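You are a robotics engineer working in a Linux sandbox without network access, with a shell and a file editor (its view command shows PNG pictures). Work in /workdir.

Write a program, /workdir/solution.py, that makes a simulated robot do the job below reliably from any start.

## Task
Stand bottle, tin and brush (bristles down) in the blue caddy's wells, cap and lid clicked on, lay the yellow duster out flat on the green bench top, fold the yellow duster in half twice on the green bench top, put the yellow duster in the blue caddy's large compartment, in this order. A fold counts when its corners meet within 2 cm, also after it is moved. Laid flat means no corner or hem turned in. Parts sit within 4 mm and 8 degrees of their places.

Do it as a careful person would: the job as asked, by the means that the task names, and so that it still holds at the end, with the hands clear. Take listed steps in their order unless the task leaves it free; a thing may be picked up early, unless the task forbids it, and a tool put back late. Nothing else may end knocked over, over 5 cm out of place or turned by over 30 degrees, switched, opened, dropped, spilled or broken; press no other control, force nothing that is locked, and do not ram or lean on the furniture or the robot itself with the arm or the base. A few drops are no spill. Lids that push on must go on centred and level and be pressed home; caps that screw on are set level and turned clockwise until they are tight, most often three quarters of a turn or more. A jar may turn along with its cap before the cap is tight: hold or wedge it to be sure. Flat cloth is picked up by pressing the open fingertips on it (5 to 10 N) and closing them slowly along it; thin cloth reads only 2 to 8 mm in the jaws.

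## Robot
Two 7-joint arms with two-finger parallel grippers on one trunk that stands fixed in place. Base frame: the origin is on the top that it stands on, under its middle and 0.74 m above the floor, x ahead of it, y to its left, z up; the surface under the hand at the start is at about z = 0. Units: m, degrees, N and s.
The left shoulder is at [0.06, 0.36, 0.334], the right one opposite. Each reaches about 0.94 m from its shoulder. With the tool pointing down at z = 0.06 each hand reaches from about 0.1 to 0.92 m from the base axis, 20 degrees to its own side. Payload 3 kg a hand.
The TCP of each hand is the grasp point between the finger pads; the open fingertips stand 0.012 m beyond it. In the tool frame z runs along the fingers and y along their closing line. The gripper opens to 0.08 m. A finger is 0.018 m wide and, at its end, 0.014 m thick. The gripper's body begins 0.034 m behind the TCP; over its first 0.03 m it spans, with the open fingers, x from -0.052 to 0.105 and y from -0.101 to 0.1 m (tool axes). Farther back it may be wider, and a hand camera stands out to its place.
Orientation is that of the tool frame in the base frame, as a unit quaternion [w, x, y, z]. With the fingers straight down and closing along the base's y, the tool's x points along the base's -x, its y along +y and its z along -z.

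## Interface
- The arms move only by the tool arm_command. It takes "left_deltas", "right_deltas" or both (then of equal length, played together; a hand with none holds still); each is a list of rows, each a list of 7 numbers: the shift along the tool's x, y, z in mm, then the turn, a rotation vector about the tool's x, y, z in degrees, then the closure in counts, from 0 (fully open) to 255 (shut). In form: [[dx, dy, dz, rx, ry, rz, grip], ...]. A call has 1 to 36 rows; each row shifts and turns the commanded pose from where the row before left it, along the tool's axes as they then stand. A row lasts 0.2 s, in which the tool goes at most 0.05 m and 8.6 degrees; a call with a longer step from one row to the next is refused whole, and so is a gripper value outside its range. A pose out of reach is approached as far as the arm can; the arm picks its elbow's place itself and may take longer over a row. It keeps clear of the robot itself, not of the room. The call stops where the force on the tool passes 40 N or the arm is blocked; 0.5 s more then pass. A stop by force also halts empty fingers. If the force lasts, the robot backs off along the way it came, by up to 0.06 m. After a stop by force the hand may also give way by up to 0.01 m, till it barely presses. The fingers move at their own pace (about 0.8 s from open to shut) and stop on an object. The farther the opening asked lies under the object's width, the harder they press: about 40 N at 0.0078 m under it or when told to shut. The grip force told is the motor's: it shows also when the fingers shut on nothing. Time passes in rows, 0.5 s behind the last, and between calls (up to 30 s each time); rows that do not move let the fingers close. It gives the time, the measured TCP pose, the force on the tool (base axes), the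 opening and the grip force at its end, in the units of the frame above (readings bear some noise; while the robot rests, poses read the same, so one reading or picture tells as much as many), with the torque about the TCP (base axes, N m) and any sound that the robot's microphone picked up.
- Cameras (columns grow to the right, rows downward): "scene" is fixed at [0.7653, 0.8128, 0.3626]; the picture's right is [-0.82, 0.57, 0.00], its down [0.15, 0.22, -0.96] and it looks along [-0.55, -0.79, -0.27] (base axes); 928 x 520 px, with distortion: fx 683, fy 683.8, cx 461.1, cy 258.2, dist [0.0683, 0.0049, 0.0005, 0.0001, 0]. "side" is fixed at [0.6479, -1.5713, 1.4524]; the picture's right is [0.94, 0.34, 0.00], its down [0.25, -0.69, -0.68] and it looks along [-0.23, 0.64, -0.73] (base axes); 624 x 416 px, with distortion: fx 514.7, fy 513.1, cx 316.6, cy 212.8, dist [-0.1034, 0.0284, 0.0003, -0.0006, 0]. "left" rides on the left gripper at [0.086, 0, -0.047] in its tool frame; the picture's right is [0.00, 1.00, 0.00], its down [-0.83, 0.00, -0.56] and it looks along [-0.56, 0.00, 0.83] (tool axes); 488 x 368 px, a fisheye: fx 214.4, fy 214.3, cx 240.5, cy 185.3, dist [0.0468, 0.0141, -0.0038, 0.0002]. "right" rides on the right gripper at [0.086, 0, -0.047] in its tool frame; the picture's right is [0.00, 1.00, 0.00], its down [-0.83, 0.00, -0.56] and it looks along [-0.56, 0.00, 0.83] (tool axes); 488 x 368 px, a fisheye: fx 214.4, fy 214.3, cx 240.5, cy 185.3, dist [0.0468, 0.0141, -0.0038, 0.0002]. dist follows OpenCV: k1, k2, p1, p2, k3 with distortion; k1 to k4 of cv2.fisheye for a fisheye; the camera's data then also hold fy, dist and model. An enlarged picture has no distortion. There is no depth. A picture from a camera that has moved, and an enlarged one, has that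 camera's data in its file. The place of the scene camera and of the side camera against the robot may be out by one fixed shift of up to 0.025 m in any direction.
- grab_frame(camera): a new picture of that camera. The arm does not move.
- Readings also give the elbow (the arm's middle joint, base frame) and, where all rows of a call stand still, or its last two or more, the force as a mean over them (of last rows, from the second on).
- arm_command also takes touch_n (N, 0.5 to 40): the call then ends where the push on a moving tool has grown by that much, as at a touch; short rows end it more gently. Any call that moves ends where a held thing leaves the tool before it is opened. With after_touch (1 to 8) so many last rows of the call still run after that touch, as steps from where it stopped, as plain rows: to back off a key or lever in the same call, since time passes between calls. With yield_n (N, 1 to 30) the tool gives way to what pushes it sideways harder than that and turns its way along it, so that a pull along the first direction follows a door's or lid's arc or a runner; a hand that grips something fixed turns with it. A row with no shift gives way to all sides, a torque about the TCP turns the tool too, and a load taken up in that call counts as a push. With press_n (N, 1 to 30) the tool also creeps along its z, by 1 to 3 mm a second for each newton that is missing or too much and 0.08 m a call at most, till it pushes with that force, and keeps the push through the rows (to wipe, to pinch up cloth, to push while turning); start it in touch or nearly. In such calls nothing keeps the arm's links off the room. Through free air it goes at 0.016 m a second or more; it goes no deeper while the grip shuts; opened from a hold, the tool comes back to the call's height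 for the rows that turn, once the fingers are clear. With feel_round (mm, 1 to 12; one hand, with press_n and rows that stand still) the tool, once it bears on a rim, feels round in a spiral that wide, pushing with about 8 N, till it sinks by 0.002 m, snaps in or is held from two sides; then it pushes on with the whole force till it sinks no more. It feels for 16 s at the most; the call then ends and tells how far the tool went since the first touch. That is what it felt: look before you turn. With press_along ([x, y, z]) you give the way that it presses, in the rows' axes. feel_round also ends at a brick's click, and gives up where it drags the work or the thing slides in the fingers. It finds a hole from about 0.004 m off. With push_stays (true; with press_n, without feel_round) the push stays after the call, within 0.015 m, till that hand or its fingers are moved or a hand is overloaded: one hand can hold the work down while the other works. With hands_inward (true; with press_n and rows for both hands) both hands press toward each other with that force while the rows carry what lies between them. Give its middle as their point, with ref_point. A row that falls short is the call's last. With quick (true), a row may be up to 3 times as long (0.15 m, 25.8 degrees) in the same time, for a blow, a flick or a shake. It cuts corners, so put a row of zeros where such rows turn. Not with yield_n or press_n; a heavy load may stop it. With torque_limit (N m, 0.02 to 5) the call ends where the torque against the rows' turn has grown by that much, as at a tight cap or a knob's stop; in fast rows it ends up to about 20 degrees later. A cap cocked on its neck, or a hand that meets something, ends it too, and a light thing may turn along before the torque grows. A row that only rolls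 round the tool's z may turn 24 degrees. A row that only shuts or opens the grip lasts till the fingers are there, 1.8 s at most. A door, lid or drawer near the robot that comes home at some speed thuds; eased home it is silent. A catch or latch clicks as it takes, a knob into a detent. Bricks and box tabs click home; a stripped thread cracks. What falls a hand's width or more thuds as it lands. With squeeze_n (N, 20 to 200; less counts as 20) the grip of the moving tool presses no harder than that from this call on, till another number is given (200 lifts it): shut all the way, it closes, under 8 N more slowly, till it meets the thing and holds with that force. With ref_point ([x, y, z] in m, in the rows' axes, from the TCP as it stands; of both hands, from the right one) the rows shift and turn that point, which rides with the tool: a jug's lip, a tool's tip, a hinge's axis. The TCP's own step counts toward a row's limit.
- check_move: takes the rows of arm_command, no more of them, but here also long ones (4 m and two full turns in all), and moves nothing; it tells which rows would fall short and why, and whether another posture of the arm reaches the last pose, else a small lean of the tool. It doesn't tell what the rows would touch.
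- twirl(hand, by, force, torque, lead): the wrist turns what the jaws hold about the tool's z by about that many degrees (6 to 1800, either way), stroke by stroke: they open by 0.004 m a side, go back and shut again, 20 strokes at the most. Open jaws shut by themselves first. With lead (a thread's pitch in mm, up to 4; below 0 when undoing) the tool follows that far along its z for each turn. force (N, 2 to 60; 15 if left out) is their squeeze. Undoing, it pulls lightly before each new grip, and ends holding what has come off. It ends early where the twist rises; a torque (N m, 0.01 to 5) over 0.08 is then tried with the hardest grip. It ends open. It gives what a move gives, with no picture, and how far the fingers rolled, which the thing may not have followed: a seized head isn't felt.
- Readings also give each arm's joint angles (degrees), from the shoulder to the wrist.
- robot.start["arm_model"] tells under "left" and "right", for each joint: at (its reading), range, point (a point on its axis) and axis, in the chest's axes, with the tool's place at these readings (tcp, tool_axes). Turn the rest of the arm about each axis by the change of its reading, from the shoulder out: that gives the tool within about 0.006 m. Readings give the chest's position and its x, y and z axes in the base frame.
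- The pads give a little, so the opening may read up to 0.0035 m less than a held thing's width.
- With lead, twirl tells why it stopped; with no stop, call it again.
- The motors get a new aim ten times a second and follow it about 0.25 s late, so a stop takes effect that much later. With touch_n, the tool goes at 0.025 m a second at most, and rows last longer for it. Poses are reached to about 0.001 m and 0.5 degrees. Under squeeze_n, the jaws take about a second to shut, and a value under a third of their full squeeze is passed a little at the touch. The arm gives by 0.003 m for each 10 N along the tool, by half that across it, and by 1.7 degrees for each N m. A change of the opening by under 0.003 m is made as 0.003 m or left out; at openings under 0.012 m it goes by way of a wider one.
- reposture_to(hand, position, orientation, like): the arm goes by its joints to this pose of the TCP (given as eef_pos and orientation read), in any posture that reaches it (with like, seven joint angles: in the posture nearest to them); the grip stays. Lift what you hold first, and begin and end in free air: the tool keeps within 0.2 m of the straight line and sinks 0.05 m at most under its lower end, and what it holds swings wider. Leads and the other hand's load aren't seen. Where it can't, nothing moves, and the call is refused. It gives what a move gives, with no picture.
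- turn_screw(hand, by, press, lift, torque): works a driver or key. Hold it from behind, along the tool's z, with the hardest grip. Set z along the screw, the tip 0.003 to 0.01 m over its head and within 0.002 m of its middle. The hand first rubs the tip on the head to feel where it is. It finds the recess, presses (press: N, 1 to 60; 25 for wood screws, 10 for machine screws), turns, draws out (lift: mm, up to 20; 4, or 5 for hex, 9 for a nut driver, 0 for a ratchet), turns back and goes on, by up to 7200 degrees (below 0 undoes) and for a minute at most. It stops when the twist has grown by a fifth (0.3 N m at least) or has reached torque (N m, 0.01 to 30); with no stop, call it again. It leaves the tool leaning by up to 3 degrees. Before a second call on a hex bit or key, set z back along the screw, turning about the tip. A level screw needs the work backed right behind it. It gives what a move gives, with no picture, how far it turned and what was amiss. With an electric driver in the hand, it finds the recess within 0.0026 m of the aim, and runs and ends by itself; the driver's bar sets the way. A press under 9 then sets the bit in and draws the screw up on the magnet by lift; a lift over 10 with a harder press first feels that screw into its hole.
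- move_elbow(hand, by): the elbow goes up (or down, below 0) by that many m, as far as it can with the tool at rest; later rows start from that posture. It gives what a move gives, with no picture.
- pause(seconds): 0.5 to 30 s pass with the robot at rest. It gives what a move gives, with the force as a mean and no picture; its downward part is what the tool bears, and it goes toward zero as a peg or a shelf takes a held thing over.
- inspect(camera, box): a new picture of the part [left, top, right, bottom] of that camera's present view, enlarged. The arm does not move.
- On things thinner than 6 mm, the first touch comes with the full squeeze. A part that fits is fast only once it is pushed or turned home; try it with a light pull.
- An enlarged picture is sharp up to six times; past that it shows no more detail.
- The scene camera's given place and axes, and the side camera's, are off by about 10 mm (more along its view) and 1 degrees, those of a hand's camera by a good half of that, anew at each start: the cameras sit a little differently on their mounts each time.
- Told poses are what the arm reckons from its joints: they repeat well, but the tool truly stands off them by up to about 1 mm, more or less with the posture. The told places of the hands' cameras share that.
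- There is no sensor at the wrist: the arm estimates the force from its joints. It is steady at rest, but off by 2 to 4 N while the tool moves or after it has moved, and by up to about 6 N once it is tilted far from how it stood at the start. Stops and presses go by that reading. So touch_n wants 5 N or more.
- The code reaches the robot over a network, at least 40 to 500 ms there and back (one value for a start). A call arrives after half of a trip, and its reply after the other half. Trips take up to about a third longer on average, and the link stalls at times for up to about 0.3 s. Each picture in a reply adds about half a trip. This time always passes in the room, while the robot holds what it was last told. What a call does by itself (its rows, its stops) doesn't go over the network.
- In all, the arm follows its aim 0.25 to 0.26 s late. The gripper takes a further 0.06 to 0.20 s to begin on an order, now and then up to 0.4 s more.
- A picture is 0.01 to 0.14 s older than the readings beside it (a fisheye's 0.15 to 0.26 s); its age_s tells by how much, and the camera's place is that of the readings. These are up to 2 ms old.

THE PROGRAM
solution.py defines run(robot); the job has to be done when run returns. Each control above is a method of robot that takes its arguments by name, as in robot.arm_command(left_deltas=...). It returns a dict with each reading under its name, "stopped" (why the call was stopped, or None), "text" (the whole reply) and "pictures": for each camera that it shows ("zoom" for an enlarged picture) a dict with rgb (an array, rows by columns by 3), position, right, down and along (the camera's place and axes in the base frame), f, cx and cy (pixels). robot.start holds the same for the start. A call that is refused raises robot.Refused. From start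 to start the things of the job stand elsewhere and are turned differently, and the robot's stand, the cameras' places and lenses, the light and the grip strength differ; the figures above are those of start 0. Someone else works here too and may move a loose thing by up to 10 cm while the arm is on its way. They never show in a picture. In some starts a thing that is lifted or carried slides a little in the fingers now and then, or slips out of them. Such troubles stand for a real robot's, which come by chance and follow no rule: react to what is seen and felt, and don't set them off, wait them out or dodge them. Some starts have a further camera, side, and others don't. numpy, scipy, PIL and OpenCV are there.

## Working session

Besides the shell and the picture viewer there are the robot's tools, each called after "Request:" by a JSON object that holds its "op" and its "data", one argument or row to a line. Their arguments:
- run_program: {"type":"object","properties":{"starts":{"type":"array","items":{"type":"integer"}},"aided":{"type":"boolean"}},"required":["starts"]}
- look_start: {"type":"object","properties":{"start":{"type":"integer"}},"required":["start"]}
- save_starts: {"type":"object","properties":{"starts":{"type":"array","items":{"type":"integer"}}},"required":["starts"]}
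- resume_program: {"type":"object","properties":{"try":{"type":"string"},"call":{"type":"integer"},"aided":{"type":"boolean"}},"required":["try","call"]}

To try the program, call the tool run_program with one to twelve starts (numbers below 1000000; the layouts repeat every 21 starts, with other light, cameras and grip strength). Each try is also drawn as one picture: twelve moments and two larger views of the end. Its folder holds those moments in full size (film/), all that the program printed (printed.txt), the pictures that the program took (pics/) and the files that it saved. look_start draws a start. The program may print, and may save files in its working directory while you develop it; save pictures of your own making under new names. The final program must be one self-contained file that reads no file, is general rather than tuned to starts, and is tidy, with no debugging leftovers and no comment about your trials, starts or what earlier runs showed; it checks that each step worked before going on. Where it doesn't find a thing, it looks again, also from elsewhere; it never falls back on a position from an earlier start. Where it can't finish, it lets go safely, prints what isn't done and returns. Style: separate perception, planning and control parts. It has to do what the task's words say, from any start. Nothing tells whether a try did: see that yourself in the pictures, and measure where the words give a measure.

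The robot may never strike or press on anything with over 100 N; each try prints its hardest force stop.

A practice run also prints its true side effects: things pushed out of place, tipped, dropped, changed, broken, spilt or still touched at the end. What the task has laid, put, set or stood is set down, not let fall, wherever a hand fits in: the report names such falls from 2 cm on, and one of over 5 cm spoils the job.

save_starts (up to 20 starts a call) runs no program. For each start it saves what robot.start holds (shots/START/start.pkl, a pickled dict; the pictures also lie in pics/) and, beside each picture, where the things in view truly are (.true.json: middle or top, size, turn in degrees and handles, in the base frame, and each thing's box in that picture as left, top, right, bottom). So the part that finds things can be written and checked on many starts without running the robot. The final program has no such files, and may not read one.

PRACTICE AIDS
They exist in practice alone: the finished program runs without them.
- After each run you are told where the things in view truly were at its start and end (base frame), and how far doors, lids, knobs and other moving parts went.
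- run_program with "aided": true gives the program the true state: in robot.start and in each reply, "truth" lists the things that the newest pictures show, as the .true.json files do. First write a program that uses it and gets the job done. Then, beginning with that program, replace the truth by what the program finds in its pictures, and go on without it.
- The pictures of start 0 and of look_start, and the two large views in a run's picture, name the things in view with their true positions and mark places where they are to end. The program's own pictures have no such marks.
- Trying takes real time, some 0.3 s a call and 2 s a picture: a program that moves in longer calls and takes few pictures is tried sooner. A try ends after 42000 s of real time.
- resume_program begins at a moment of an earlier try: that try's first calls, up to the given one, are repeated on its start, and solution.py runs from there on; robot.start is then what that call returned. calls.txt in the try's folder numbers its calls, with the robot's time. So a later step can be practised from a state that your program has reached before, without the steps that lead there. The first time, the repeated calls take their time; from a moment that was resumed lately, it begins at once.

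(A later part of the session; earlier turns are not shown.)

```bash
cd /workdir; cat src/f_fold.py src/g_run.py
```

```text
class Folder:
    """Lays the duster out, folds it twice and puts it in the caddy."""
    ASIDE = Pose(0.10, 0.54, 0.22, -35)

    def __init__(self, station):
        self.station, self.arms, self.eye, self.scene = station, station.arms, station.eye, station.scene
        self.lays = plan_lays(self.scene.caddy)
        self.picture, self.outline, self.led = None, None, np.zeros(2)

    # ---- looking

    def stand_back(self, near):
        """Takes the left hand aside and the right hand's camera over a point."""
        low = {hand: pose.shifted(*-0.03 * heading(pose.yaw)).but(z=0.16)
               for hand, pose in self.held(HANDS).items() if pose.z < 0.11}
        if low:
            self.arms.move(low, FAST)
        if length(self.arms.pose('left').point - self.ASIDE.point) > 0.01:
            self.arms.swing_out('left', self.ASIDE, 10)
        self.station.travel(self.eye.over(*near, 0.40, min(135, self.scene.easy_yaw(np.append(near, 0)))))

    def look(self, z=0.002, near=None):
        """Sights the duster from above.  Returns the four sides that fit it best."""
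        if near is None:
            near = self.lays.spot if self.outline is None else middle_of(self.outline)
        for attempt in range(3):
            self.stand_back(near)
            pictures = chain([self.eye.look()], self.station.lookouts())
            self.outline = next((outline for outline in (duster_outline(picture, z) for picture in pictures)
                                 if outline is not None), None)
            if self.outline is None:
                break
            middle = middle_of(self.outline)
            if length(middle - near) < 0.10 or attempt == 2:
                self.picture = self.eye.zoom(np.append(middle, z), length(self.outline - middle).max() + 0.015)
                close = duster_outline(self.picture, z)
                self.outline = self.outline if close is None else close
                return fit_quad(self.outline)
            near = middle
        raise Stuck('the duster was not found')

    # ---- the moves that the steps are made of

    def approach(self, grips):
        """Brings the hands over their grips, each from its own side.  The upper arms stay untwisted, in which
        posture forces are read best, unless the left elbow has to swing out to make room."""
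        close = len(grips) == 2 and length(grips['left'].point - grips['right'].point) < 0.2
        return all(self.arms.swing_out(hand, grips[hand].shifted(*-0.04 * heading(grips[hand].yaw)).but(z=0.14), elbow)
                   for hand, elbow in (('right', 0), ('left', 45 if close else 5)) if hand in grips
                   ) and self.arms.move({hand: grip.but(z=0.06) for hand, grip in grips.items()}, BRISK, rest=2)

    def take(self, grips, force=7, sweep=(0.0, 0.0), holds=(0.0,)):
        """Pinches the duster, if it still lies where it was seen; where that fails the hands are drawn clear again."""
        ready = grips is not None and self.approach(grips) and not duster_is_gone(self.eye.look(), self.outline)
        for _ in range(3 if ready else 0):
            if self.arms.move(grips, GENTLE) and self.arms.gather(list(grips), force, sweep):
                return self.arms.clamp(list(grips), sweep, holds) or self.let_go(list(grips))
            self.let_go(list(grips))
        return False

    def held(self, hands):
        return {hand: self.arms.pose(hand) for hand in hands}

    def let_go(self, hands):
        """Opens the jaws a little and draws the hands back along their fingers."""
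        poses = {hand: self.arms.pose(hand).but(gap=max(self.arms.gap(hand), 0.034)) for hand in hands}
        self.arms.move({hand: [pose, pose.shifted(*-0.045 * pose.axes[:, 2])] for hand, pose in poses.items()}, GENTLE)
        return False

    def lay_down(self, hands, spacing, lay):
        """Hangs the held cloth, lays it along the bench and lets go.  False if it slipped on the way."""
        up, down = laying_paths(self.held(hands), spacing, lay)
        rising, sinking = (BRISK, STEADY) if lay.profile is WHOLE else (STEADY, GENTLE)
        whole = self.arms.carry(up, rising, rest=2) and (self.arms.carry(down, sinking) or all(
            length(self.arms.pose(hand).point - path[-1].point) < 0.03 for hand, path in down.items()))
        if not whole:
            self.set_down(hands)
        whole = whole and self.arms.bear(hands)
        self.let_go(hands)
        self.led = heading(lay.way)
        return whole

    def set_down(self, hands):
        """Lowers whatever the hands still hold, drawing it out across the middle of the work space."""
        poses = self.held(hands)
        middle, spot = np.mean([pose.point for pose in poses.values()], axis=0), self.lays.spot
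        shift = spot + (0, min(0.4 * middle[2], 0.12) * np.sign(spot[1] - middle[1])) - middle[:2]
        self.arms.move({hand: pose.shifted(*shift).but(z=0.03) for hand, pose in poses.items()}, STEADY)

    def slide(self, strokes):
        """Presses shut fingertips on the cloth and shifts each by its stroke."""
        paths = {}
        if self.approach({hand: tip for hand, (tip, _) in strokes.items()}):
            for hand, (tip, stroke) in strokes.items():
                drawn = [tip.shifted(*share * stroke, -0.0042) for share in (0, 0, 0.25, 0.5, 0.75, 1, 1)]
                landing = [tip.shifted(dz=dz) for dz in (0.006, 0.002, 0.0, -0.0015, -0.003)]
                paths[hand] = [*landing, *drawn, drawn[-1].but(z=0.04)]
            self.arms.move(paths, STEADY)

    # ---- the steps

    def spread(self, lay, misses):
        """Hangs the duster by two corners and lays it down; after a miss, by other corners."""
        options = list(spreading_grips(self.scene, self.outline, self.led))
        grips, spacing = options[misses % len(options)]
        return self.take(grips) and self.lay_down(list(grips), spacing, lay)

    def lay_out(self):
        """Spreads the duster till it lies flat and square.  Returns its sides."""
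        spreads, misses, strokes = 0, 0, 1
        for _ in range(18):
            quad = self.look()
            handy = lies_handy(quad, self.lays.spot)
            if handy and strokes == 0 and is_spread(quad):
                self.slide(smoothing_strokes(self.scene, quad, self.led))
                strokes += 1
            elif handy and is_flat(quad) and (abs(skew(quad)) < 0.008 or strokes > 2):
                return quad
            elif handy and is_flat(quad, 0.003) and strokes < 3:
                self.slide(squaring_strokes(self.scene, quad))
                strokes += 1
            elif self.spread(self.lays.spreads[spreads % 2], misses // 2):
                spreads, misses, strokes = spreads + 1, 0, 0
            else:
                misses += 1
        raise Stuck('the duster could not be laid flat')

    def fold_once(self, quad):
        """Lifts the duster by the middles of two hems, so that it hangs in half, and lays it down."""
        return self.take(crease_grips(self.scene, quad, self.lays.fold.way)) and self.lay_down(HANDS, None, self.lays.fold)

    def fold_again(self):
        """Carries one end of the once folded duster over to the other."""
        for _ in range(3):
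            quad = self.look(0.004)
            if not is_folded(quad, 1):
                break
            near, far = np.array(side_toward(quad, 0)), np.array(side_toward(quad, 180)[::-1])
            along = unit((far - near).sum(axis=0))
            if not self.take(end_grips(self.scene, self.outline, near, along), 9, sweep=along, holds=(FOUR_LAYERS, 0.0)):
                continue
            held, far_end = self.held(HANDS), strip_end(self.outline, far, along)
            if not self.lift_end(held, folding_paths(held, far_end), along):
                continue
            outline = duster_outline(self.eye.zoom(np.append(far.mean(axis=0), 0.003), 0.11), 0.003)
            paths = folding_paths(held, far_end if outline is None else strip_end(outline, far, along))
            whole = self.arms.carry({hand: path[-2:] for hand, path in paths.items()}, STEADY)
            self.arms.move({hand: ironing_path(pose, along) for hand, pose in self.held(HANDS).items()}, GENTLE)
            return whole
        return False

    def lift_end(self, held, paths, along):
        """Takes the gathered end most of the way over, or lays it back if a layer stays behind."""
        lifted = self.arms.carry({hand: path[:2] for hand, path in paths.items()}, GENTLE, rest=2)
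        behind = paths['right'][1].point[:2] - 0.03 * along
        if lifted and not cloth_lies_at(self.eye.look(), behind, 0.012):
            if self.arms.carry({hand: path[2:-2] for hand, path in paths.items()}, STEADY, rest=2):
                return True
        self.arms.carry({hand: pose.shifted(*-0.01 * along).but(z=0.025) for hand, pose in held.items()}, GENTLE)
        self.arms.move({hand: ironing_path(pose, -along) for hand, pose in self.held(HANDS).items()}, GENTLE)
        return False

    def stow(self):
        """Draws the twice folded duster into the caddy by its last crease."""
        quad = self.look(0.009)
        for attempt in range(4):
            self.station.update_caddy(self.eye.look())
            neat = is_folded(quad, 2) and stagger(self.picture, self.outline, quad) < (0.021 if attempt else 0.016)
            if in_compartment(self.outline, self.scene.caddy):
                return neat
            if not (neat or attempt and is_folded(quad, 2, 0.01)):
                break
            grips, inward = bundle_grip(self.scene, self.outline, quad)
            if self.take(grips, 8, sweep=inward, holds=(EIGHT_LAYERS, FOUR_LAYERS)):
                self.arms.carry({'right': stowing_path(self.arms.pose('right'), self.scene.caddy)}, GENTLE)
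                self.let_go(['right'])
                quad = self.look(0.012, self.scene.caddy.carry([*COMPARTMENT, 0])[:2])
            else:
                quad = self.look(0.009)
        return False

    def put_away(self):
        for _ in range(5):
            if self.fold_once(self.lay_out()) and self.fold_again() and self.stow():
                return
        raise Stuck('the duster could not be folded and put in the caddy')


def run(robot):
    station = Station(robot)
    undone = [f'put the {name} in its place' for name in PARTS] + ['lay out, fold and stow the duster']
    try:
        station.get_ready()
        packer = Packer(station)
        for name in PARTS:
            packer.pack(name)
            del undone[0]
        Folder(station).put_away()
    except Exception as reason:
        station.clear_hands()
        print(f'Stopped, since {reason}. Not done: {"; ".join(undone)}.')
```

View /workdir/my/fin0.png

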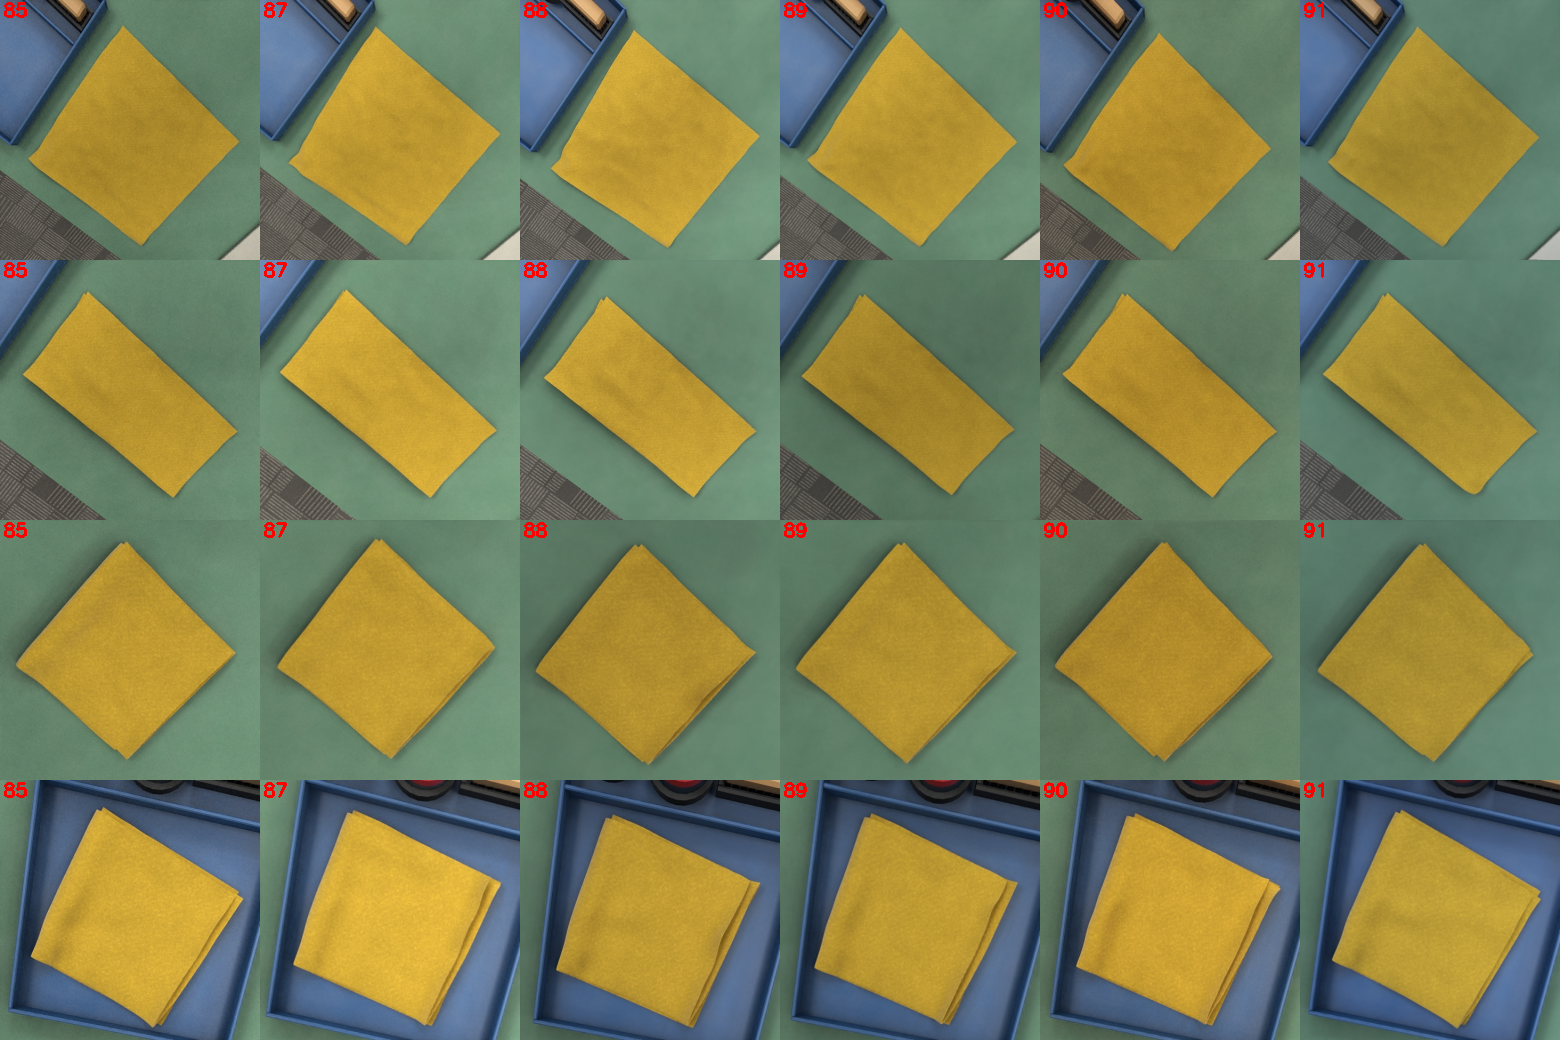

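View /workdir/my/fin1.png

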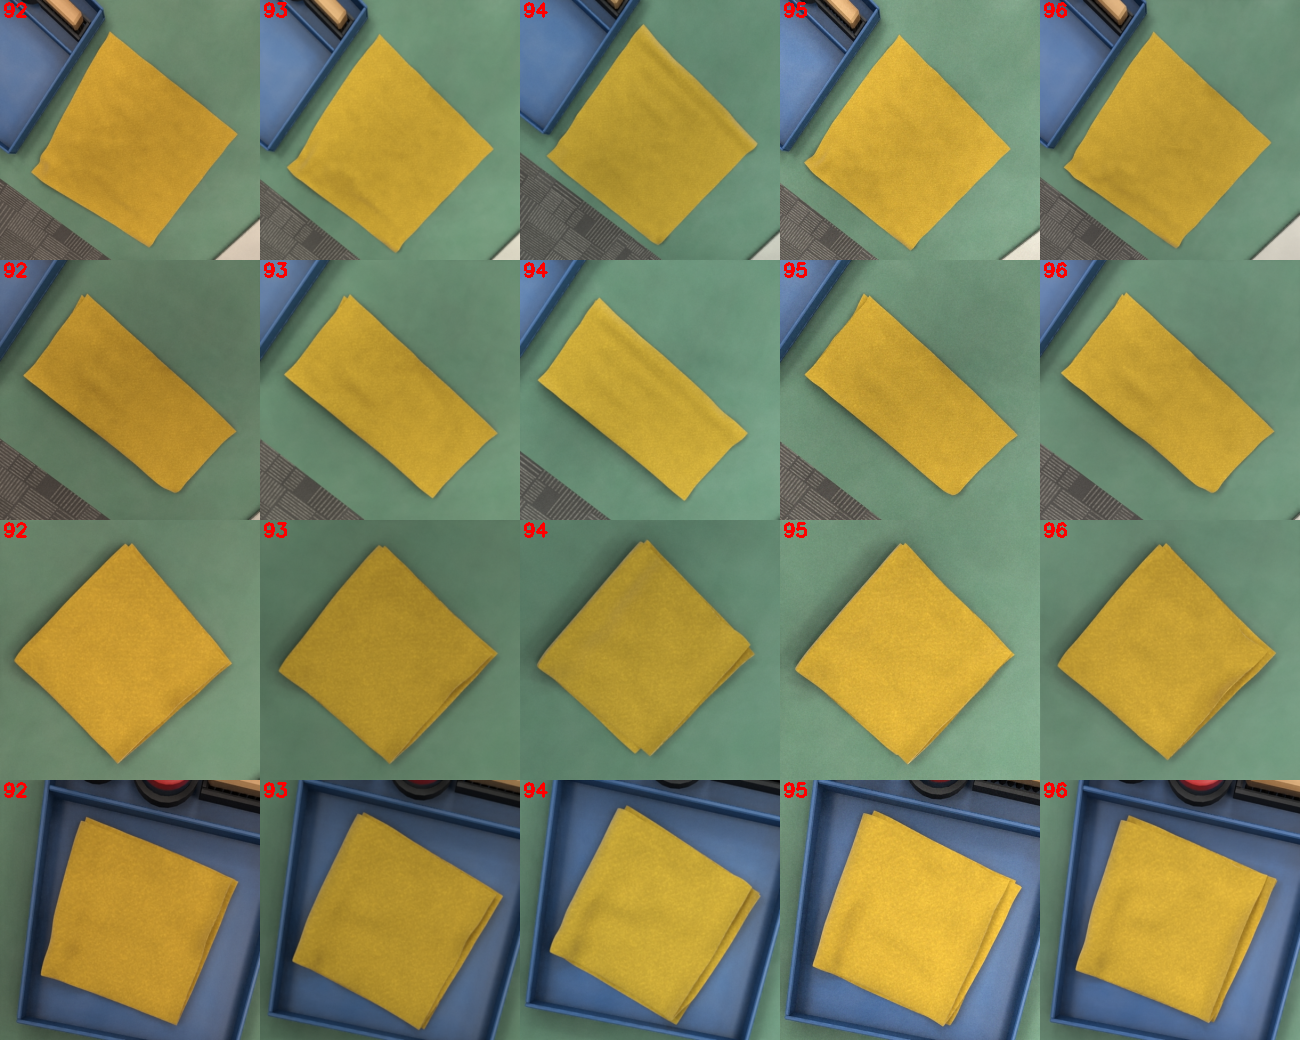

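```bash
cd /workdir; cat src/a_common.py; grep -n "^def \|^class " src/c_plan.py
```

```text
"""Packs the panel-care kit into its caddy, then lays out, folds and stows the duster.

Everything is reckoned in the bench frame: the base frame turned so that u runs along the
bench and v across it.  Lengths are in metres, angles in degrees.
"""
from collections import namedtuple
from itertools import chain, combinations, islice, product

import cv2
import numpy as np
from scipy.spatial import cKDTree
from scipy.spatial.transform import Rotation


# ======================================================================================
# Geometry and the shapes of things
# ======================================================================================

def turn(axes, *angles):
    """Rotation matrix of successive turns about the moving axes."""
    return Rotation.from_euler(axes, angles if len(angles) > 1 else angles[0], degrees=True).as_matrix()


def heading(angle):
    return np.array([np.cos(np.radians(angle)), np.sin(np.radians(angle))])


def bearing(vector):
    return float(np.degrees(np.arctan2(vector[1], vector[0])))


def wrap(angle, about=0.0, period=360.0):
    """The equivalent of an angle that is nearest to another."""
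    return about + (angle - about + period / 2) % period - period / 2


def length(vector):
    return np.linalg.norm(vector, axis=-1)


def unit(vector):
    return vector / np.maximum(length(vector)[..., None], 1e-12)


def angle_between(a, b):
    return float(np.degrees(np.arccos(np.clip(a @ b, -1, 1))))


def left_of(vector):
    """A level vector turned a quarter anticlockwise."""
    return vector @ [[0, 1], [-1, 0]]


def ring(radius, z, count=96):
    return np.column_stack([radius * heading(np.arange(count) * 360 / count).T, np.full(count, z)])


def corners(half_u, half_v, z):
    return np.array([[half_u, half_v, z], [-half_u, half_v, z], [-half_u, -half_v, z], [half_u, -half_v, z]])


def lathe(*profile):
    """Points of a round body, from (radius, height) pairs."""
    return np.vstack([ring(radius, z) for radius, z in profile])


UP = np.array([0.0, 0.0, 1.0])
TO_BENCH = turn('Z', 45)
BENCH = (-0.29, 0.89, -0.34, 0.44)          # u and v limits of the bench top
HANDS = ('left', 'right')
FINGERS_DOWN = np.diag([-1.0, 1.0, -1.0])


def on_bench(point, margin=0.0):
    return BENCH[0] + margin < point[0] < BENCH[1] - margin and BENCH[2] + margin < point[1] < BENCH[3] - margin


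class Pose(namedtuple('Pose', 'u v z yaw pitch roll gap', defaults=(0.0, 0.0, 0.08))):
    """A hand's pose.  At yaw 0 its camera is on the -u side and its jaws close along v;
    a positive pitch points the fingers toward the camera's side."""

    @property
    def point(self):
        return np.array(self[:3])

    @property
    def axes(self):
        return turn('Z', self.yaw) @ FINGERS_DOWN @ turn('XY', self.roll, self.pitch)

    def but(self, **changes):
        return self._replace(**changes)

    def shifted(self, du=0.0, dv=0.0, dz=0.0):
        return self.but(u=self.u + du, v=self.v + dv, z=self.z + dz)


class Place(namedtuple('Place', 'u v z yaw tilt roll', defaults=(0.0, 0.0, 0.0))):
    """Where a thing's own frame is: its foot's middle, and how it is turned."""

    @property
    def point(self):
        return np.array(self[:3])

    @property
    def axes(self):
        return turn('ZYX', self.yaw, self.tilt, self.roll)

    def carry(self, points):
        return self.point + np.asarray(points) @ self.axes.T

    @property
    def up(self):
        return self.axes[:, 2]

    @property
    def upright(self):
        return self.tilt == 0 and self.roll == 0


CADDY_HALF, CADDY_FLOOR, CADDY_RIM = (0.110, 0.145), 0.004, 0.023
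COMPARTMENT = (0.0, 0.040)                  # middle of the large compartment, in the caddy
COMPARTMENT_HALF = (0.106, 0.101)
BOARD_TOP = 0.008
DUSTER_SIDE = 0.296

# colour: the colour that a part is known by;  patch: points of the surface of that colour
# hull: points of the whole part;  width: across the jaws;  grip: height of the grasp point
# well: its place in the caddy;  seat: height of its foot there;  mouth: height where it enters
# host: the part that it clicks on to;  banded: whether the patch is a band round it
Part = namedtuple('Part', 'colour patch hull width height grip well seat mouth host banded', defaults=(None, False))

CAP_HULL = lathe((0.0125, 0.0), (0.0125, 0.0225))
LID_HULL = lathe((0.025, 0.0), (0.025, 0.0125))
BRUSH_BACK = np.vstack([corners(0.0335, 0.0095, 0.017), corners(0.035, 0.009, 0.019), corners(0.033, 0.011, 0.019),
                        corners(0.035, 0.009, 0.031), corners(0.033, 0.011, 0.031), corners(0.032, 0.008, 0.034)])
PARTS = {
    'bottle': Part('teal', lathe((0.0169, 0.0295), (0.0169, 0.0552)),
                   lathe((0.017, 0.0), (0.017, 0.063), (0.0095, 0.079), (0.005, 0.086)),
                   0.034, 0.086, 0.052, (0.074, -0.103), CADDY_FLOOR, 0.026, banded=True),
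    'tin': Part('cream', ring(0.0205, 0.0338), lathe((0.024, 0.0), (0.024, 0.034)),
                0.048, 0.034, 0.036, (0.012, -0.103), CADDY_FLOOR, 0.018),
    'brush': Part('wood', BRUSH_BACK, np.vstack([BRUSH_BACK, corners(0.032, 0.009, 0.0)]),
                  0.022, 0.034, 0.034, (-0.062, -0.103), CADDY_FLOOR, 0.020),
    'cap': Part('teal', CAP_HULL, CAP_HULL, 0.026, 0.023, 0.0165, (0.074, -0.103), 0.0725, 0.090, 'bottle'),
    'lid': Part('red', LID_HULL, LID_HULL, 0.050, 0.013, 0.0160, (0.012, -0.103), 0.030, 0.038, 'tin'),
}
# The ways to know each part.  With its top turned away, the tin shows only its steel and the brush mostly bristles.
GUISES = {name: [part] for name, part in PARTS.items()}
GUISES['tin'].append(PARTS['tin']._replace(colour='steel', patch=PARTS['tin'].hull, banded=True))
GUISES['brush'].append(PARTS['brush']._replace(colour='bristly', patch=PARTS['brush'].hull))

# The caddy's floor, its walls and partition, and the rims of its wells.
CADDY_PIECES = [corners(*CADDY_HALF, CADDY_FLOOR),
                *(corners(0.002, CADDY_HALF[1], CADDY_RIM) + (u, 0, 0) for u in (-0.108, 0.108)),
                *(corners(CADDY_HALF[0], 0.002, CADDY_RIM) + (0, v, 0) for v in (-0.143, -0.063, 0.143)),
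                *(rim + (*PARTS[name].well, 0) for name, rim in (
                    ('bottle', ring(0.024, 0.026)), ('tin', ring(0.030, 0.018)), ('brush', corners(0.041, 0.017, 0.020))))]


def seat_of(name, caddy):
    """The place where a part is to end."""
    return Place(*caddy.carry([*PARTS[name].well, PARTS[name].seat]), caddy.yaw)


def middle_of_part(name, place):
    return place.carry([0, 0, PARTS[name].height / 2])


def in_caddy(point, caddy, margin=0.0):
    return (np.abs((point - caddy.point) @ caddy.axes)[:2] < np.add(CADDY_HALF, margin)).all()


def is_plain(name, place, caddy):
    """Whether a part is in or on its well, or else so far from the caddy that it can't be leaning on it."""
    return (not in_caddy(place.point, caddy, 0.045)
            or place.upright and length((place.point - seat_of(name, caddy).point)[:2]) < 0.012)


5:def underside(x, y, z, step=0.006):
20:def hand_points(pose):
25:class Relief:
47:class Scene:
86:def hold_of(pose, place):
90:def held_points(name, hold, pose):
94:def tip_drop(pitch):
99:def grasp_of(name, place, yaw, pitch):
106:def grasps(name, scene):
111:def upright_grasps(name, scene):
120:def bite(name, line):
134:def askew_grasps(name, scene):
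158:def setting_of(name, hold, target, *attitude):
164:def body_points(pose):
168:def resting_lean(name, hold, target):
182:def settings(name, scene, grasp, target):
210:def carry_route(name, scene, hold, width, start, end):
240:def thumb_on(name, seat, setting):
246:def resting_places(name, scene, grasp, near):
283:def plan_lays(caddy):
291:def wrist_bend(pose, shoulder):
297:def hands_are_clear(poses):
301:def share_out(scene, *poses, hands=('right', 'left')):
314:def pinch_at(point, facing, gap, z=0.004):
319:def tip_pinch(tip, toward, straight):
331:def spreading_grips(scene, outline, led):
356:def is_spread(quad):
361:def is_flat(quad, slack=0.0):
365:def lies_handy(quad, spot):
370:def is_folded(quad, times, slack=0.0):
377:def in_compartment(outline, caddy):
384:def skew(quad):
389:def corner_strokes(scene, quad, strokes):
400:def smoothing_strokes(scene, quad, led):
407:def squaring_strokes(scene, quad):
414:def crease_grips(scene, quad, way):
421:def edge_pinch(edge, inward, facing, depth, z):
428:def strip_end(outline, ends, outward):
440:def end_grips(scene, outline, ends, along):
447:def folding_paths(held, far_end):
459:def ironing_path(pose, along):
467:def bundle_grip(scene, outline, quad):
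475:def stowing_path(held, caddy):
485:def laying_paths(held, spacing, lay):
```

```bash
cd /workdir; sed -n 255,508p src/c_plan.py
```

```text
            and relief.room(spot + lathe((0.02, 0.001), (0.06, 0.001), (0.1, 0.001), (0.125, 0.03))) > 0]
    return [Place(*spot, scene.caddy.yaw) for spot in sorted(free, key=lambda spot: length(spot - near))[:30:10]]


# ---- the duster

# A way to lay held cloth down.  end: where the hands' middle ends;  way: the bearing that they lead it along
# profile: from the hang on, how far short of the end they are, and how high;  lean: how far the fingers point back
# pitches: each hand's, which keep the forearms apart
Lay = namedtuple('Lay', 'end way profile lean pitches')

WHOLE = ((0.29, 0.33), (0.28, 0.285), (0.235, 0.225), (0.10, 0.08), (0.037, 0.025), (0.0, 0.0165))
HALVED = ((0.245, 0.17), (0.235, 0.156), (0.165, 0.137), (0.115, 0.124),
          (0.08, 0.104), (0.045, 0.07), (0.02, 0.035), (0.0, 0.027))
Lays = namedtuple('Lays', 'spot spreads fold')
TOWARD_LEFT = heading(135)
INSET = 0.013

# Openings of the jaws that hold so many layers of the duster lightly.
FOUR_LAYERS, EIGHT_LAYERS = 0.0035, 0.009
# The second fold: how much of the strip's end the jaws gather, and the arc (share of the way, height) that they take.
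GATHER = 0.036
ARC = ((0.02, 0.03), (0.11, 0.06), (0.29, 0.095), (0.5, 0.112), (0.72, 0.095), (0.9, 0.055), (1.0, 0.025))
# Stowing: how far short of its end the hand is, how high, and how far its fingers point ahead.  Pointing ahead
# keeps the bend at the jaws as it was in the pinch, so that the top layer is not drawn out.
OVER_WALL = ((0.25, 0.05, 30), (0.19, 0.066, 33), (0.11, 0.064, 29), (0.05, 0.054, 22), (0.0, 0.042, 16), (0.0, 0.032, -5))


def plan_lays(caddy):
    """Where the duster is laid at each step: on clear bench beside the caddy, in both hands' reach."""
    spot = np.array([np.clip(caddy.carry(corners(*CADDY_HALF, 0))[:, 0].min() - 0.175, 0.25, 0.335), 0.26])
    crease = np.array([spot[0] - 0.015, np.clip(caddy.carry([*COMPARTMENT, 0])[1] + 0.05, 0.32, 0.385)])
    spreads = [Lay(spot + 0.135 * heading(way), way, WHOLE, 0, {'left': 0, 'right': -5}) for way in (90, -90)]
    return Lays(spot, spreads, Lay(crease, 90, HALVED, 25, {'left': 0, 'right': 0}))


def wrist_bend(pose, shoulder):
    """About how far the wrist is bent at a pose on the bench.  A straight wrist misreads forces."""
    away, lean = (pose.point - shoulder)[:2], np.degrees(pose.axes[:2, 2])
    return np.hypot(max(112 * (length(away) - 0.35) - 1.4 * lean @ unit(away), 0), lean @ left_of(unit(away)))


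def hands_are_clear(poses):
    return len(poses) < 2 or cKDTree(hand_points(poses['left'])).query(hand_points(poses['right']))[0].min() > 0.010


def share_out(scene, *poses, hands=('right', 'left')):
    """Gives each pose to the hand on its side, leaning so that the wrists are bent and the hands
    keep apart, with the fingertips just off the cloth.  None if the hands would meet."""
    leans = []
    for hand, pose in zip(hands, sorted(poses, key=lambda pose: pose.point[:2] @ TOWARD_LEFT)):
        yaw = wrap(pose.yaw, 135 if hand == 'right' else -45)
        options = [pose.but(z=pose.z + tip_drop(pitch), yaw=yaw, pitch=pitch) for pitch in (0, 5, -5, 10, -10, 15, -15)]
        leans.append([(abs(option.pitch - 1) + 4 * max(0, 15 - wrist_bend(option, scene.shoulders[hand])), option)
                      for option in options])
    choices = sorted(product(*leans), key=lambda choice: sum(cost for cost, _ in choice))
    return next(filter(hands_are_clear, (dict(zip(hands, [pose for _, pose in choice])) for choice in choices)), None)


def pinch_at(point, facing, gap, z=0.004):
    """A pinch whose jaws close across the direction that the back of the hand faces."""
    return Pose(point[0], point[1], z, bearing(facing), 0.0, 0.0, gap)


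def tip_pinch(tip, toward, straight):
    """A narrow tip is taken across its width; a corner by the hem that leads toward the other hand,
    and a little way along it where that hem runs straight from hand to hand."""
    if tip.angle < 60:
        inward = unit(tip.legs.sum(axis=0))
        return pinch_at(tip.point + 0.015 * inward, inward, 0.06)
    hem, other = sorted(tip.legs, key=lambda leg: -leg @ toward)
    hem, inset = (unit(toward), 0.04) if straight else (hem, INSET)
    inward = left_of(hem) * np.sign(left_of(hem) @ other)
    return pinch_at(tip.point + inset * hem + 0.012 * inward, hem, 0.05)


def spreading_grips(scene, outline, led):
    """Pinches to hang the duster from, each with the spacing for the hang: first the two ends of a
    straight hem, then two tips that stick out of the heap, and last any one part that sticks out.
    What trailed when the duster was last led along the bench is likelier to be a hem than a crease."""
    middle, options = middle_of(outline), []
    if in_caddy(np.append(middle, 0), scene.caddy):
        yield share_out(scene, pinch_at(middle, heading(scene.caddy.yaw + 90), 0.05, 0.012)), 0.0
    for a, b in combinations(find_tips(outline), 2):
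        span, lead = b.point - a.point, 150 * ((a.point + b.point) / 2 - middle) @ led
        in_line = min((a.legs @ unit(span)).max(), -(b.legs @ unit(span)).min()) > 0.95
        flaw = abs(a.angle - 90) + abs(b.angle - 90)
        if in_line and flaw < 30 and 0.85 < length(span) / DUSTER_SIDE < 1.05:
            options.append((flaw + lead + 0.4 * abs(wrap(bearing(span), 0, 180)), a, b, None))
        elif 0.1 < length(span) < 1.05 * DUSTER_SIDE:
            cost = sum(500 - 1000 * length(tip.point - middle) + 2 * max(0, tip.angle - 92) for tip in (a, b))
            options.append((cost + lead, a, b, 0.25))
    for _, a, b, spacing in sorted(options, key=lambda option: option[0]):
        grips = share_out(scene, *(tip_pinch(tip, other.point - tip.point, spacing is None) for tip, other in ((a, b), (b, a))))
        if grips:
            yield grips, spacing
    for point in (outline[np.argmax(length(outline - middle))], outline[np.argmax(outline[:, 0])]):
        inward = unit(middle - point)
        yield share_out(scene, pinch_at(point + 0.02 * inward, inward, 0.06)), 0.0


def is_spread(quad):
    """Whether the duster lies open, though a hem may stand up or a corner be turned in."""
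    return quad.sides.min() > 0.84 * DUSTER_SIDE and quad.dent < 0.02


def is_flat(quad, slack=0.0):
    return quad.sides.min() > 0.953 * DUSTER_SIDE - slack and quad.dent < 0.008 + slack


def lies_handy(quad, spot):
    """Whether the duster lies near a spot and about square to the bench."""
    return length(quad.corners.mean(axis=0) - spot) < 0.08 and abs(bearing(quad.corners[1] - quad.corners[0])) < 15


def is_folded(quad, times, slack=0.0):
    """Whether the outline is that of the duster folded in half so many times, with no layer sticking out."""
    shares = np.array([1.0 if times == 1 else 0.5, 0.5] * 2)
    excess = quad.sides - shares * DUSTER_SIDE
    return quad.dent < 0.015 + slack and excess.min() > -0.02 - slack and (excess - slack < (0.014, 0.007) * 2).all()


def in_compartment(outline, caddy):
    """Whether the duster is inside the compartment, and off the wall that it was drawn over."""
    inside = (outline - caddy.point[:2]) @ caddy.axes[:2, :2] - COMPARTMENT
    return ((np.abs(inside).max(axis=0) < np.add(COMPARTMENT_HALF, 0.005)).all()
            and inside[:, 0].min() > 0.005 - COMPARTMENT_HALF[0])


def skew(quad):
    """By how much the first diagonal is longer than the second."""
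    return length(quad.corners[2] - quad.corners[0]) - length(quad.corners[3] - quad.corners[1])


def corner_strokes(scene, quad, strokes):
    """For each hand, where its shut fingertips rest on one of the given corners, and that corner's stroke."""
    plan = {}
    for corner, stroke in strokes.items():
        outward = unit(quad.corners[corner] - quad.corners[corner - 2])
        hand, point = 'left' if outward[0] < 0 else 'right', quad.corners[corner] - 0.035 * outward
        away, pitch = point - scene.shoulders[hand][:2], 5 if hand == 'left' else 15
        plan[hand] = Pose(*point, 0.004 + tip_drop(pitch), bearing(away), pitch, 0, 0.0), stroke
    return plan


def smoothing_strokes(scene, quad, led):
    """Strokes that draw the duster away from the hem that it was led by, so that this hem unrolls."""
    room = BENCH[3] + 0.005 - quad.corners[:, 1].max() if led[1] < 0 else np.inf
    stroke = -led * min(0.018 + DUSTER_SIDE - quad.sides.min(), 0.06, max(room, 0.01))
    return corner_strokes(scene, quad, {corner: stroke for corner in np.argsort(quad.corners @ led)[:2]})


def squaring_strokes(scene, quad):
    """Strokes that stretch the shorter diagonal."""
    stretch = 0.001 + 0.45 * abs(skew(quad))
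    return corner_strokes(scene, quad, {corner: stretch * unit(quad.corners[corner] - quad.corners[corner - 2])
                                        for corner in ((1, 3) if skew(quad) > 0 else (0, 2))})


def crease_grips(scene, quad, way):
    """Pinches at the middles of two opposite hems, which hang the duster folded in half."""
    a, b = (np.mean(side_toward(quad, way + side), axis=0) for side in (-90, 90))
    along = unit(b - a)
    return share_out(scene, pinch_at(a + 0.021 * along, along, 0.037), pinch_at(b - 0.021 * along, -along, 0.037))


def edge_pinch(edge, inward, facing, depth, z):
    """A pinch with one finger on the cloth and the other, tilted down to the bench, just beside its edge."""
    gap = depth + 0.006
    pinch = pinch_at(edge + (depth - gap / 2) * inward, facing, gap, z)
    return pinch.but(roll=-2.7 * np.sign(left_of(facing) @ inward))


def strip_end(outline, ends, outward):
    """The two points of the once folded duster's end that lie just inside its hems and its crease,
    given about where the corners of that end are."""
    points = []
    for corner, side, inset in zip(ends, (-1, 1), (0.020, 0.014)):
        near = outline[length(outline - corner) < max(0.04, 0.025 + length(outline - corner).min())]
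        across = side * unit(ends[1] - ends[0])
        line = corner + (((near - corner) @ across).max() - inset) * across
        points.append(crossing(near, line, outward)[1])
    return np.array(points)


def end_grips(scene, outline, ends, along):
    """Pinches that gather both layers at the end of the once folded duster."""
    hems, crease = strip_end(outline, ends, -along)
    return share_out(scene, edge_pinch(hems, along, -left_of(along), GATHER, 0.006),
                     edge_pinch(crease, along, left_of(along), GATHER, 0.006))


def folding_paths(held, far_end):
    """The hands' arcs that bring the gathered end down on the far one.  It is led a little past,
    since the upper half falls back when the folded duster is drawn along."""
    across = unit(far_end[1] - far_end[0])
    span = (held['left'].point - held['right'].point)[:2]
    first = far_end[0] - (GATHER - 0.005) * left_of(across) - 0.004 * across
    goals, swing = {'right': first, 'left': first + length(span) * across}, bearing(across) - bearing(span)
    return {hand: [pose.shifted(*share * (goals[hand] - pose.point[:2])).but(
                z=z, yaw=pose.yaw + share * swing, roll=(1 - share) * pose.roll) for share, z in ARC]
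            for hand, pose in held.items()}


def ironing_path(pose, along):
    """From where a hand set the gathered end down: it opens to give the pleat room, then strokes and presses it flat."""
    opening = [pose.shifted(*gap / 2 * along).but(gap=gap) for gap in (0.015, 0.03, 0.045)]
    behind, on_end = (pose.shifted(*way * along).but(gap=0.0, z=tip_drop(pose.pitch)) for way in (-0.015, GATHER - 0.012))
    return [*opening, opening[-1].but(z=0.06), behind.but(z=0.06), behind.but(z=0.06), behind.shifted(dz=0.012),
            on_end.shifted(dz=0.011), *[on_end.shifted(dz=0.0025)] * 10, on_end.but(z=0.06)]


def bundle_grip(scene, outline, quad):
    """A pinch that gathers the twice folded duster's last crease, far from the loose corners, and the way that it sweeps."""
    hems, closed = side_toward(quad, 0)
    inward = left_of(unit(closed - hems))
    edge, _ = crossing(outline, closed - 0.034 * unit(closed - hems), inward)
    return share_out(scene, edge_pinch(edge, inward, closed - hems, 0.032, 0.009)), inward


def stowing_path(held, caddy):
    """Draws the folded duster over the caddy's wall, keeping its loose corners on the ground as long as may be."""
    way, end = heading(caddy.yaw), caddy.carry([COMPARTMENT[0] + 0.064, COMPARTMENT[1] + 0.022, 0])[:2]
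    to_go, yaw = (end - held.point[:2]) @ way, np.clip(held.yaw, caddy.yaw + 84, caddy.yaw + 92)
    rest = [Pose(*(end - short * way), z, yaw, 5, roll, held.gap)
            for short, z, roll in OVER_WALL if short < max(to_go - 0.01, 0.01)]
    first = held.shifted(*0.006 * way).but(z=0.026, roll=12)
    return [first, first.shifted(*(rest[0].point - first.point) / 3).but(z=0.034, roll=24), *rest]


def laying_paths(held, spacing, lay):
    """The hands' paths up to the hang, and from there down to where the cloth lies."""
    across = wrap(lay.way + 90, 135, 180)
    points = np.array([held[hand].point[:2] for hand in held])
    span = held['left'].point - held['right'].point if len(held) == 2 else np.zeros(2)
    before = np.array([*points.mean(axis=0), wrap(bearing(span), 135), length(span[:2])])
    after = np.array([*(lay.end - lay.profile[0][0] * heading(lay.way)), across,
                      before[3] + 0.003 if spacing is None else spacing])
    up, down = {}, {}
    for hand, pose in held.items():
        side, yaw = (0.5, across - 180) if hand == 'left' else (-0.5, across)
        pitch, roll = lay.pitches[hand], lay.lean * np.sin(np.radians(lay.way - yaw))
        up[hand] = [pose.but(z=0.06 if lay.profile is WHOLE else 0.13)]
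        for done in (0.25, 0.5, 0.75, 1.0):
            u, v, angle, apart = before + done * (after - before)
            up[hand].append(Pose(*(np.array([u, v]) + side * apart * heading(angle)),
                                 np.interp(done, (0, 0.5), (up[hand][0].z, lay.profile[0][1])),
                                 pose.yaw + done * (yaw - pose.yaw),
                                 *[np.interp(done, (0.25, 1), ends) for ends in ((pose.pitch, pitch), (0, roll))], 0.0))
        down[hand] = [up[hand][-1].shifted(*(lay.profile[0][0] - short) * heading(lay.way)).but(z=z)
                      for short, z in lay.profile[1:]]
    return up, down
```

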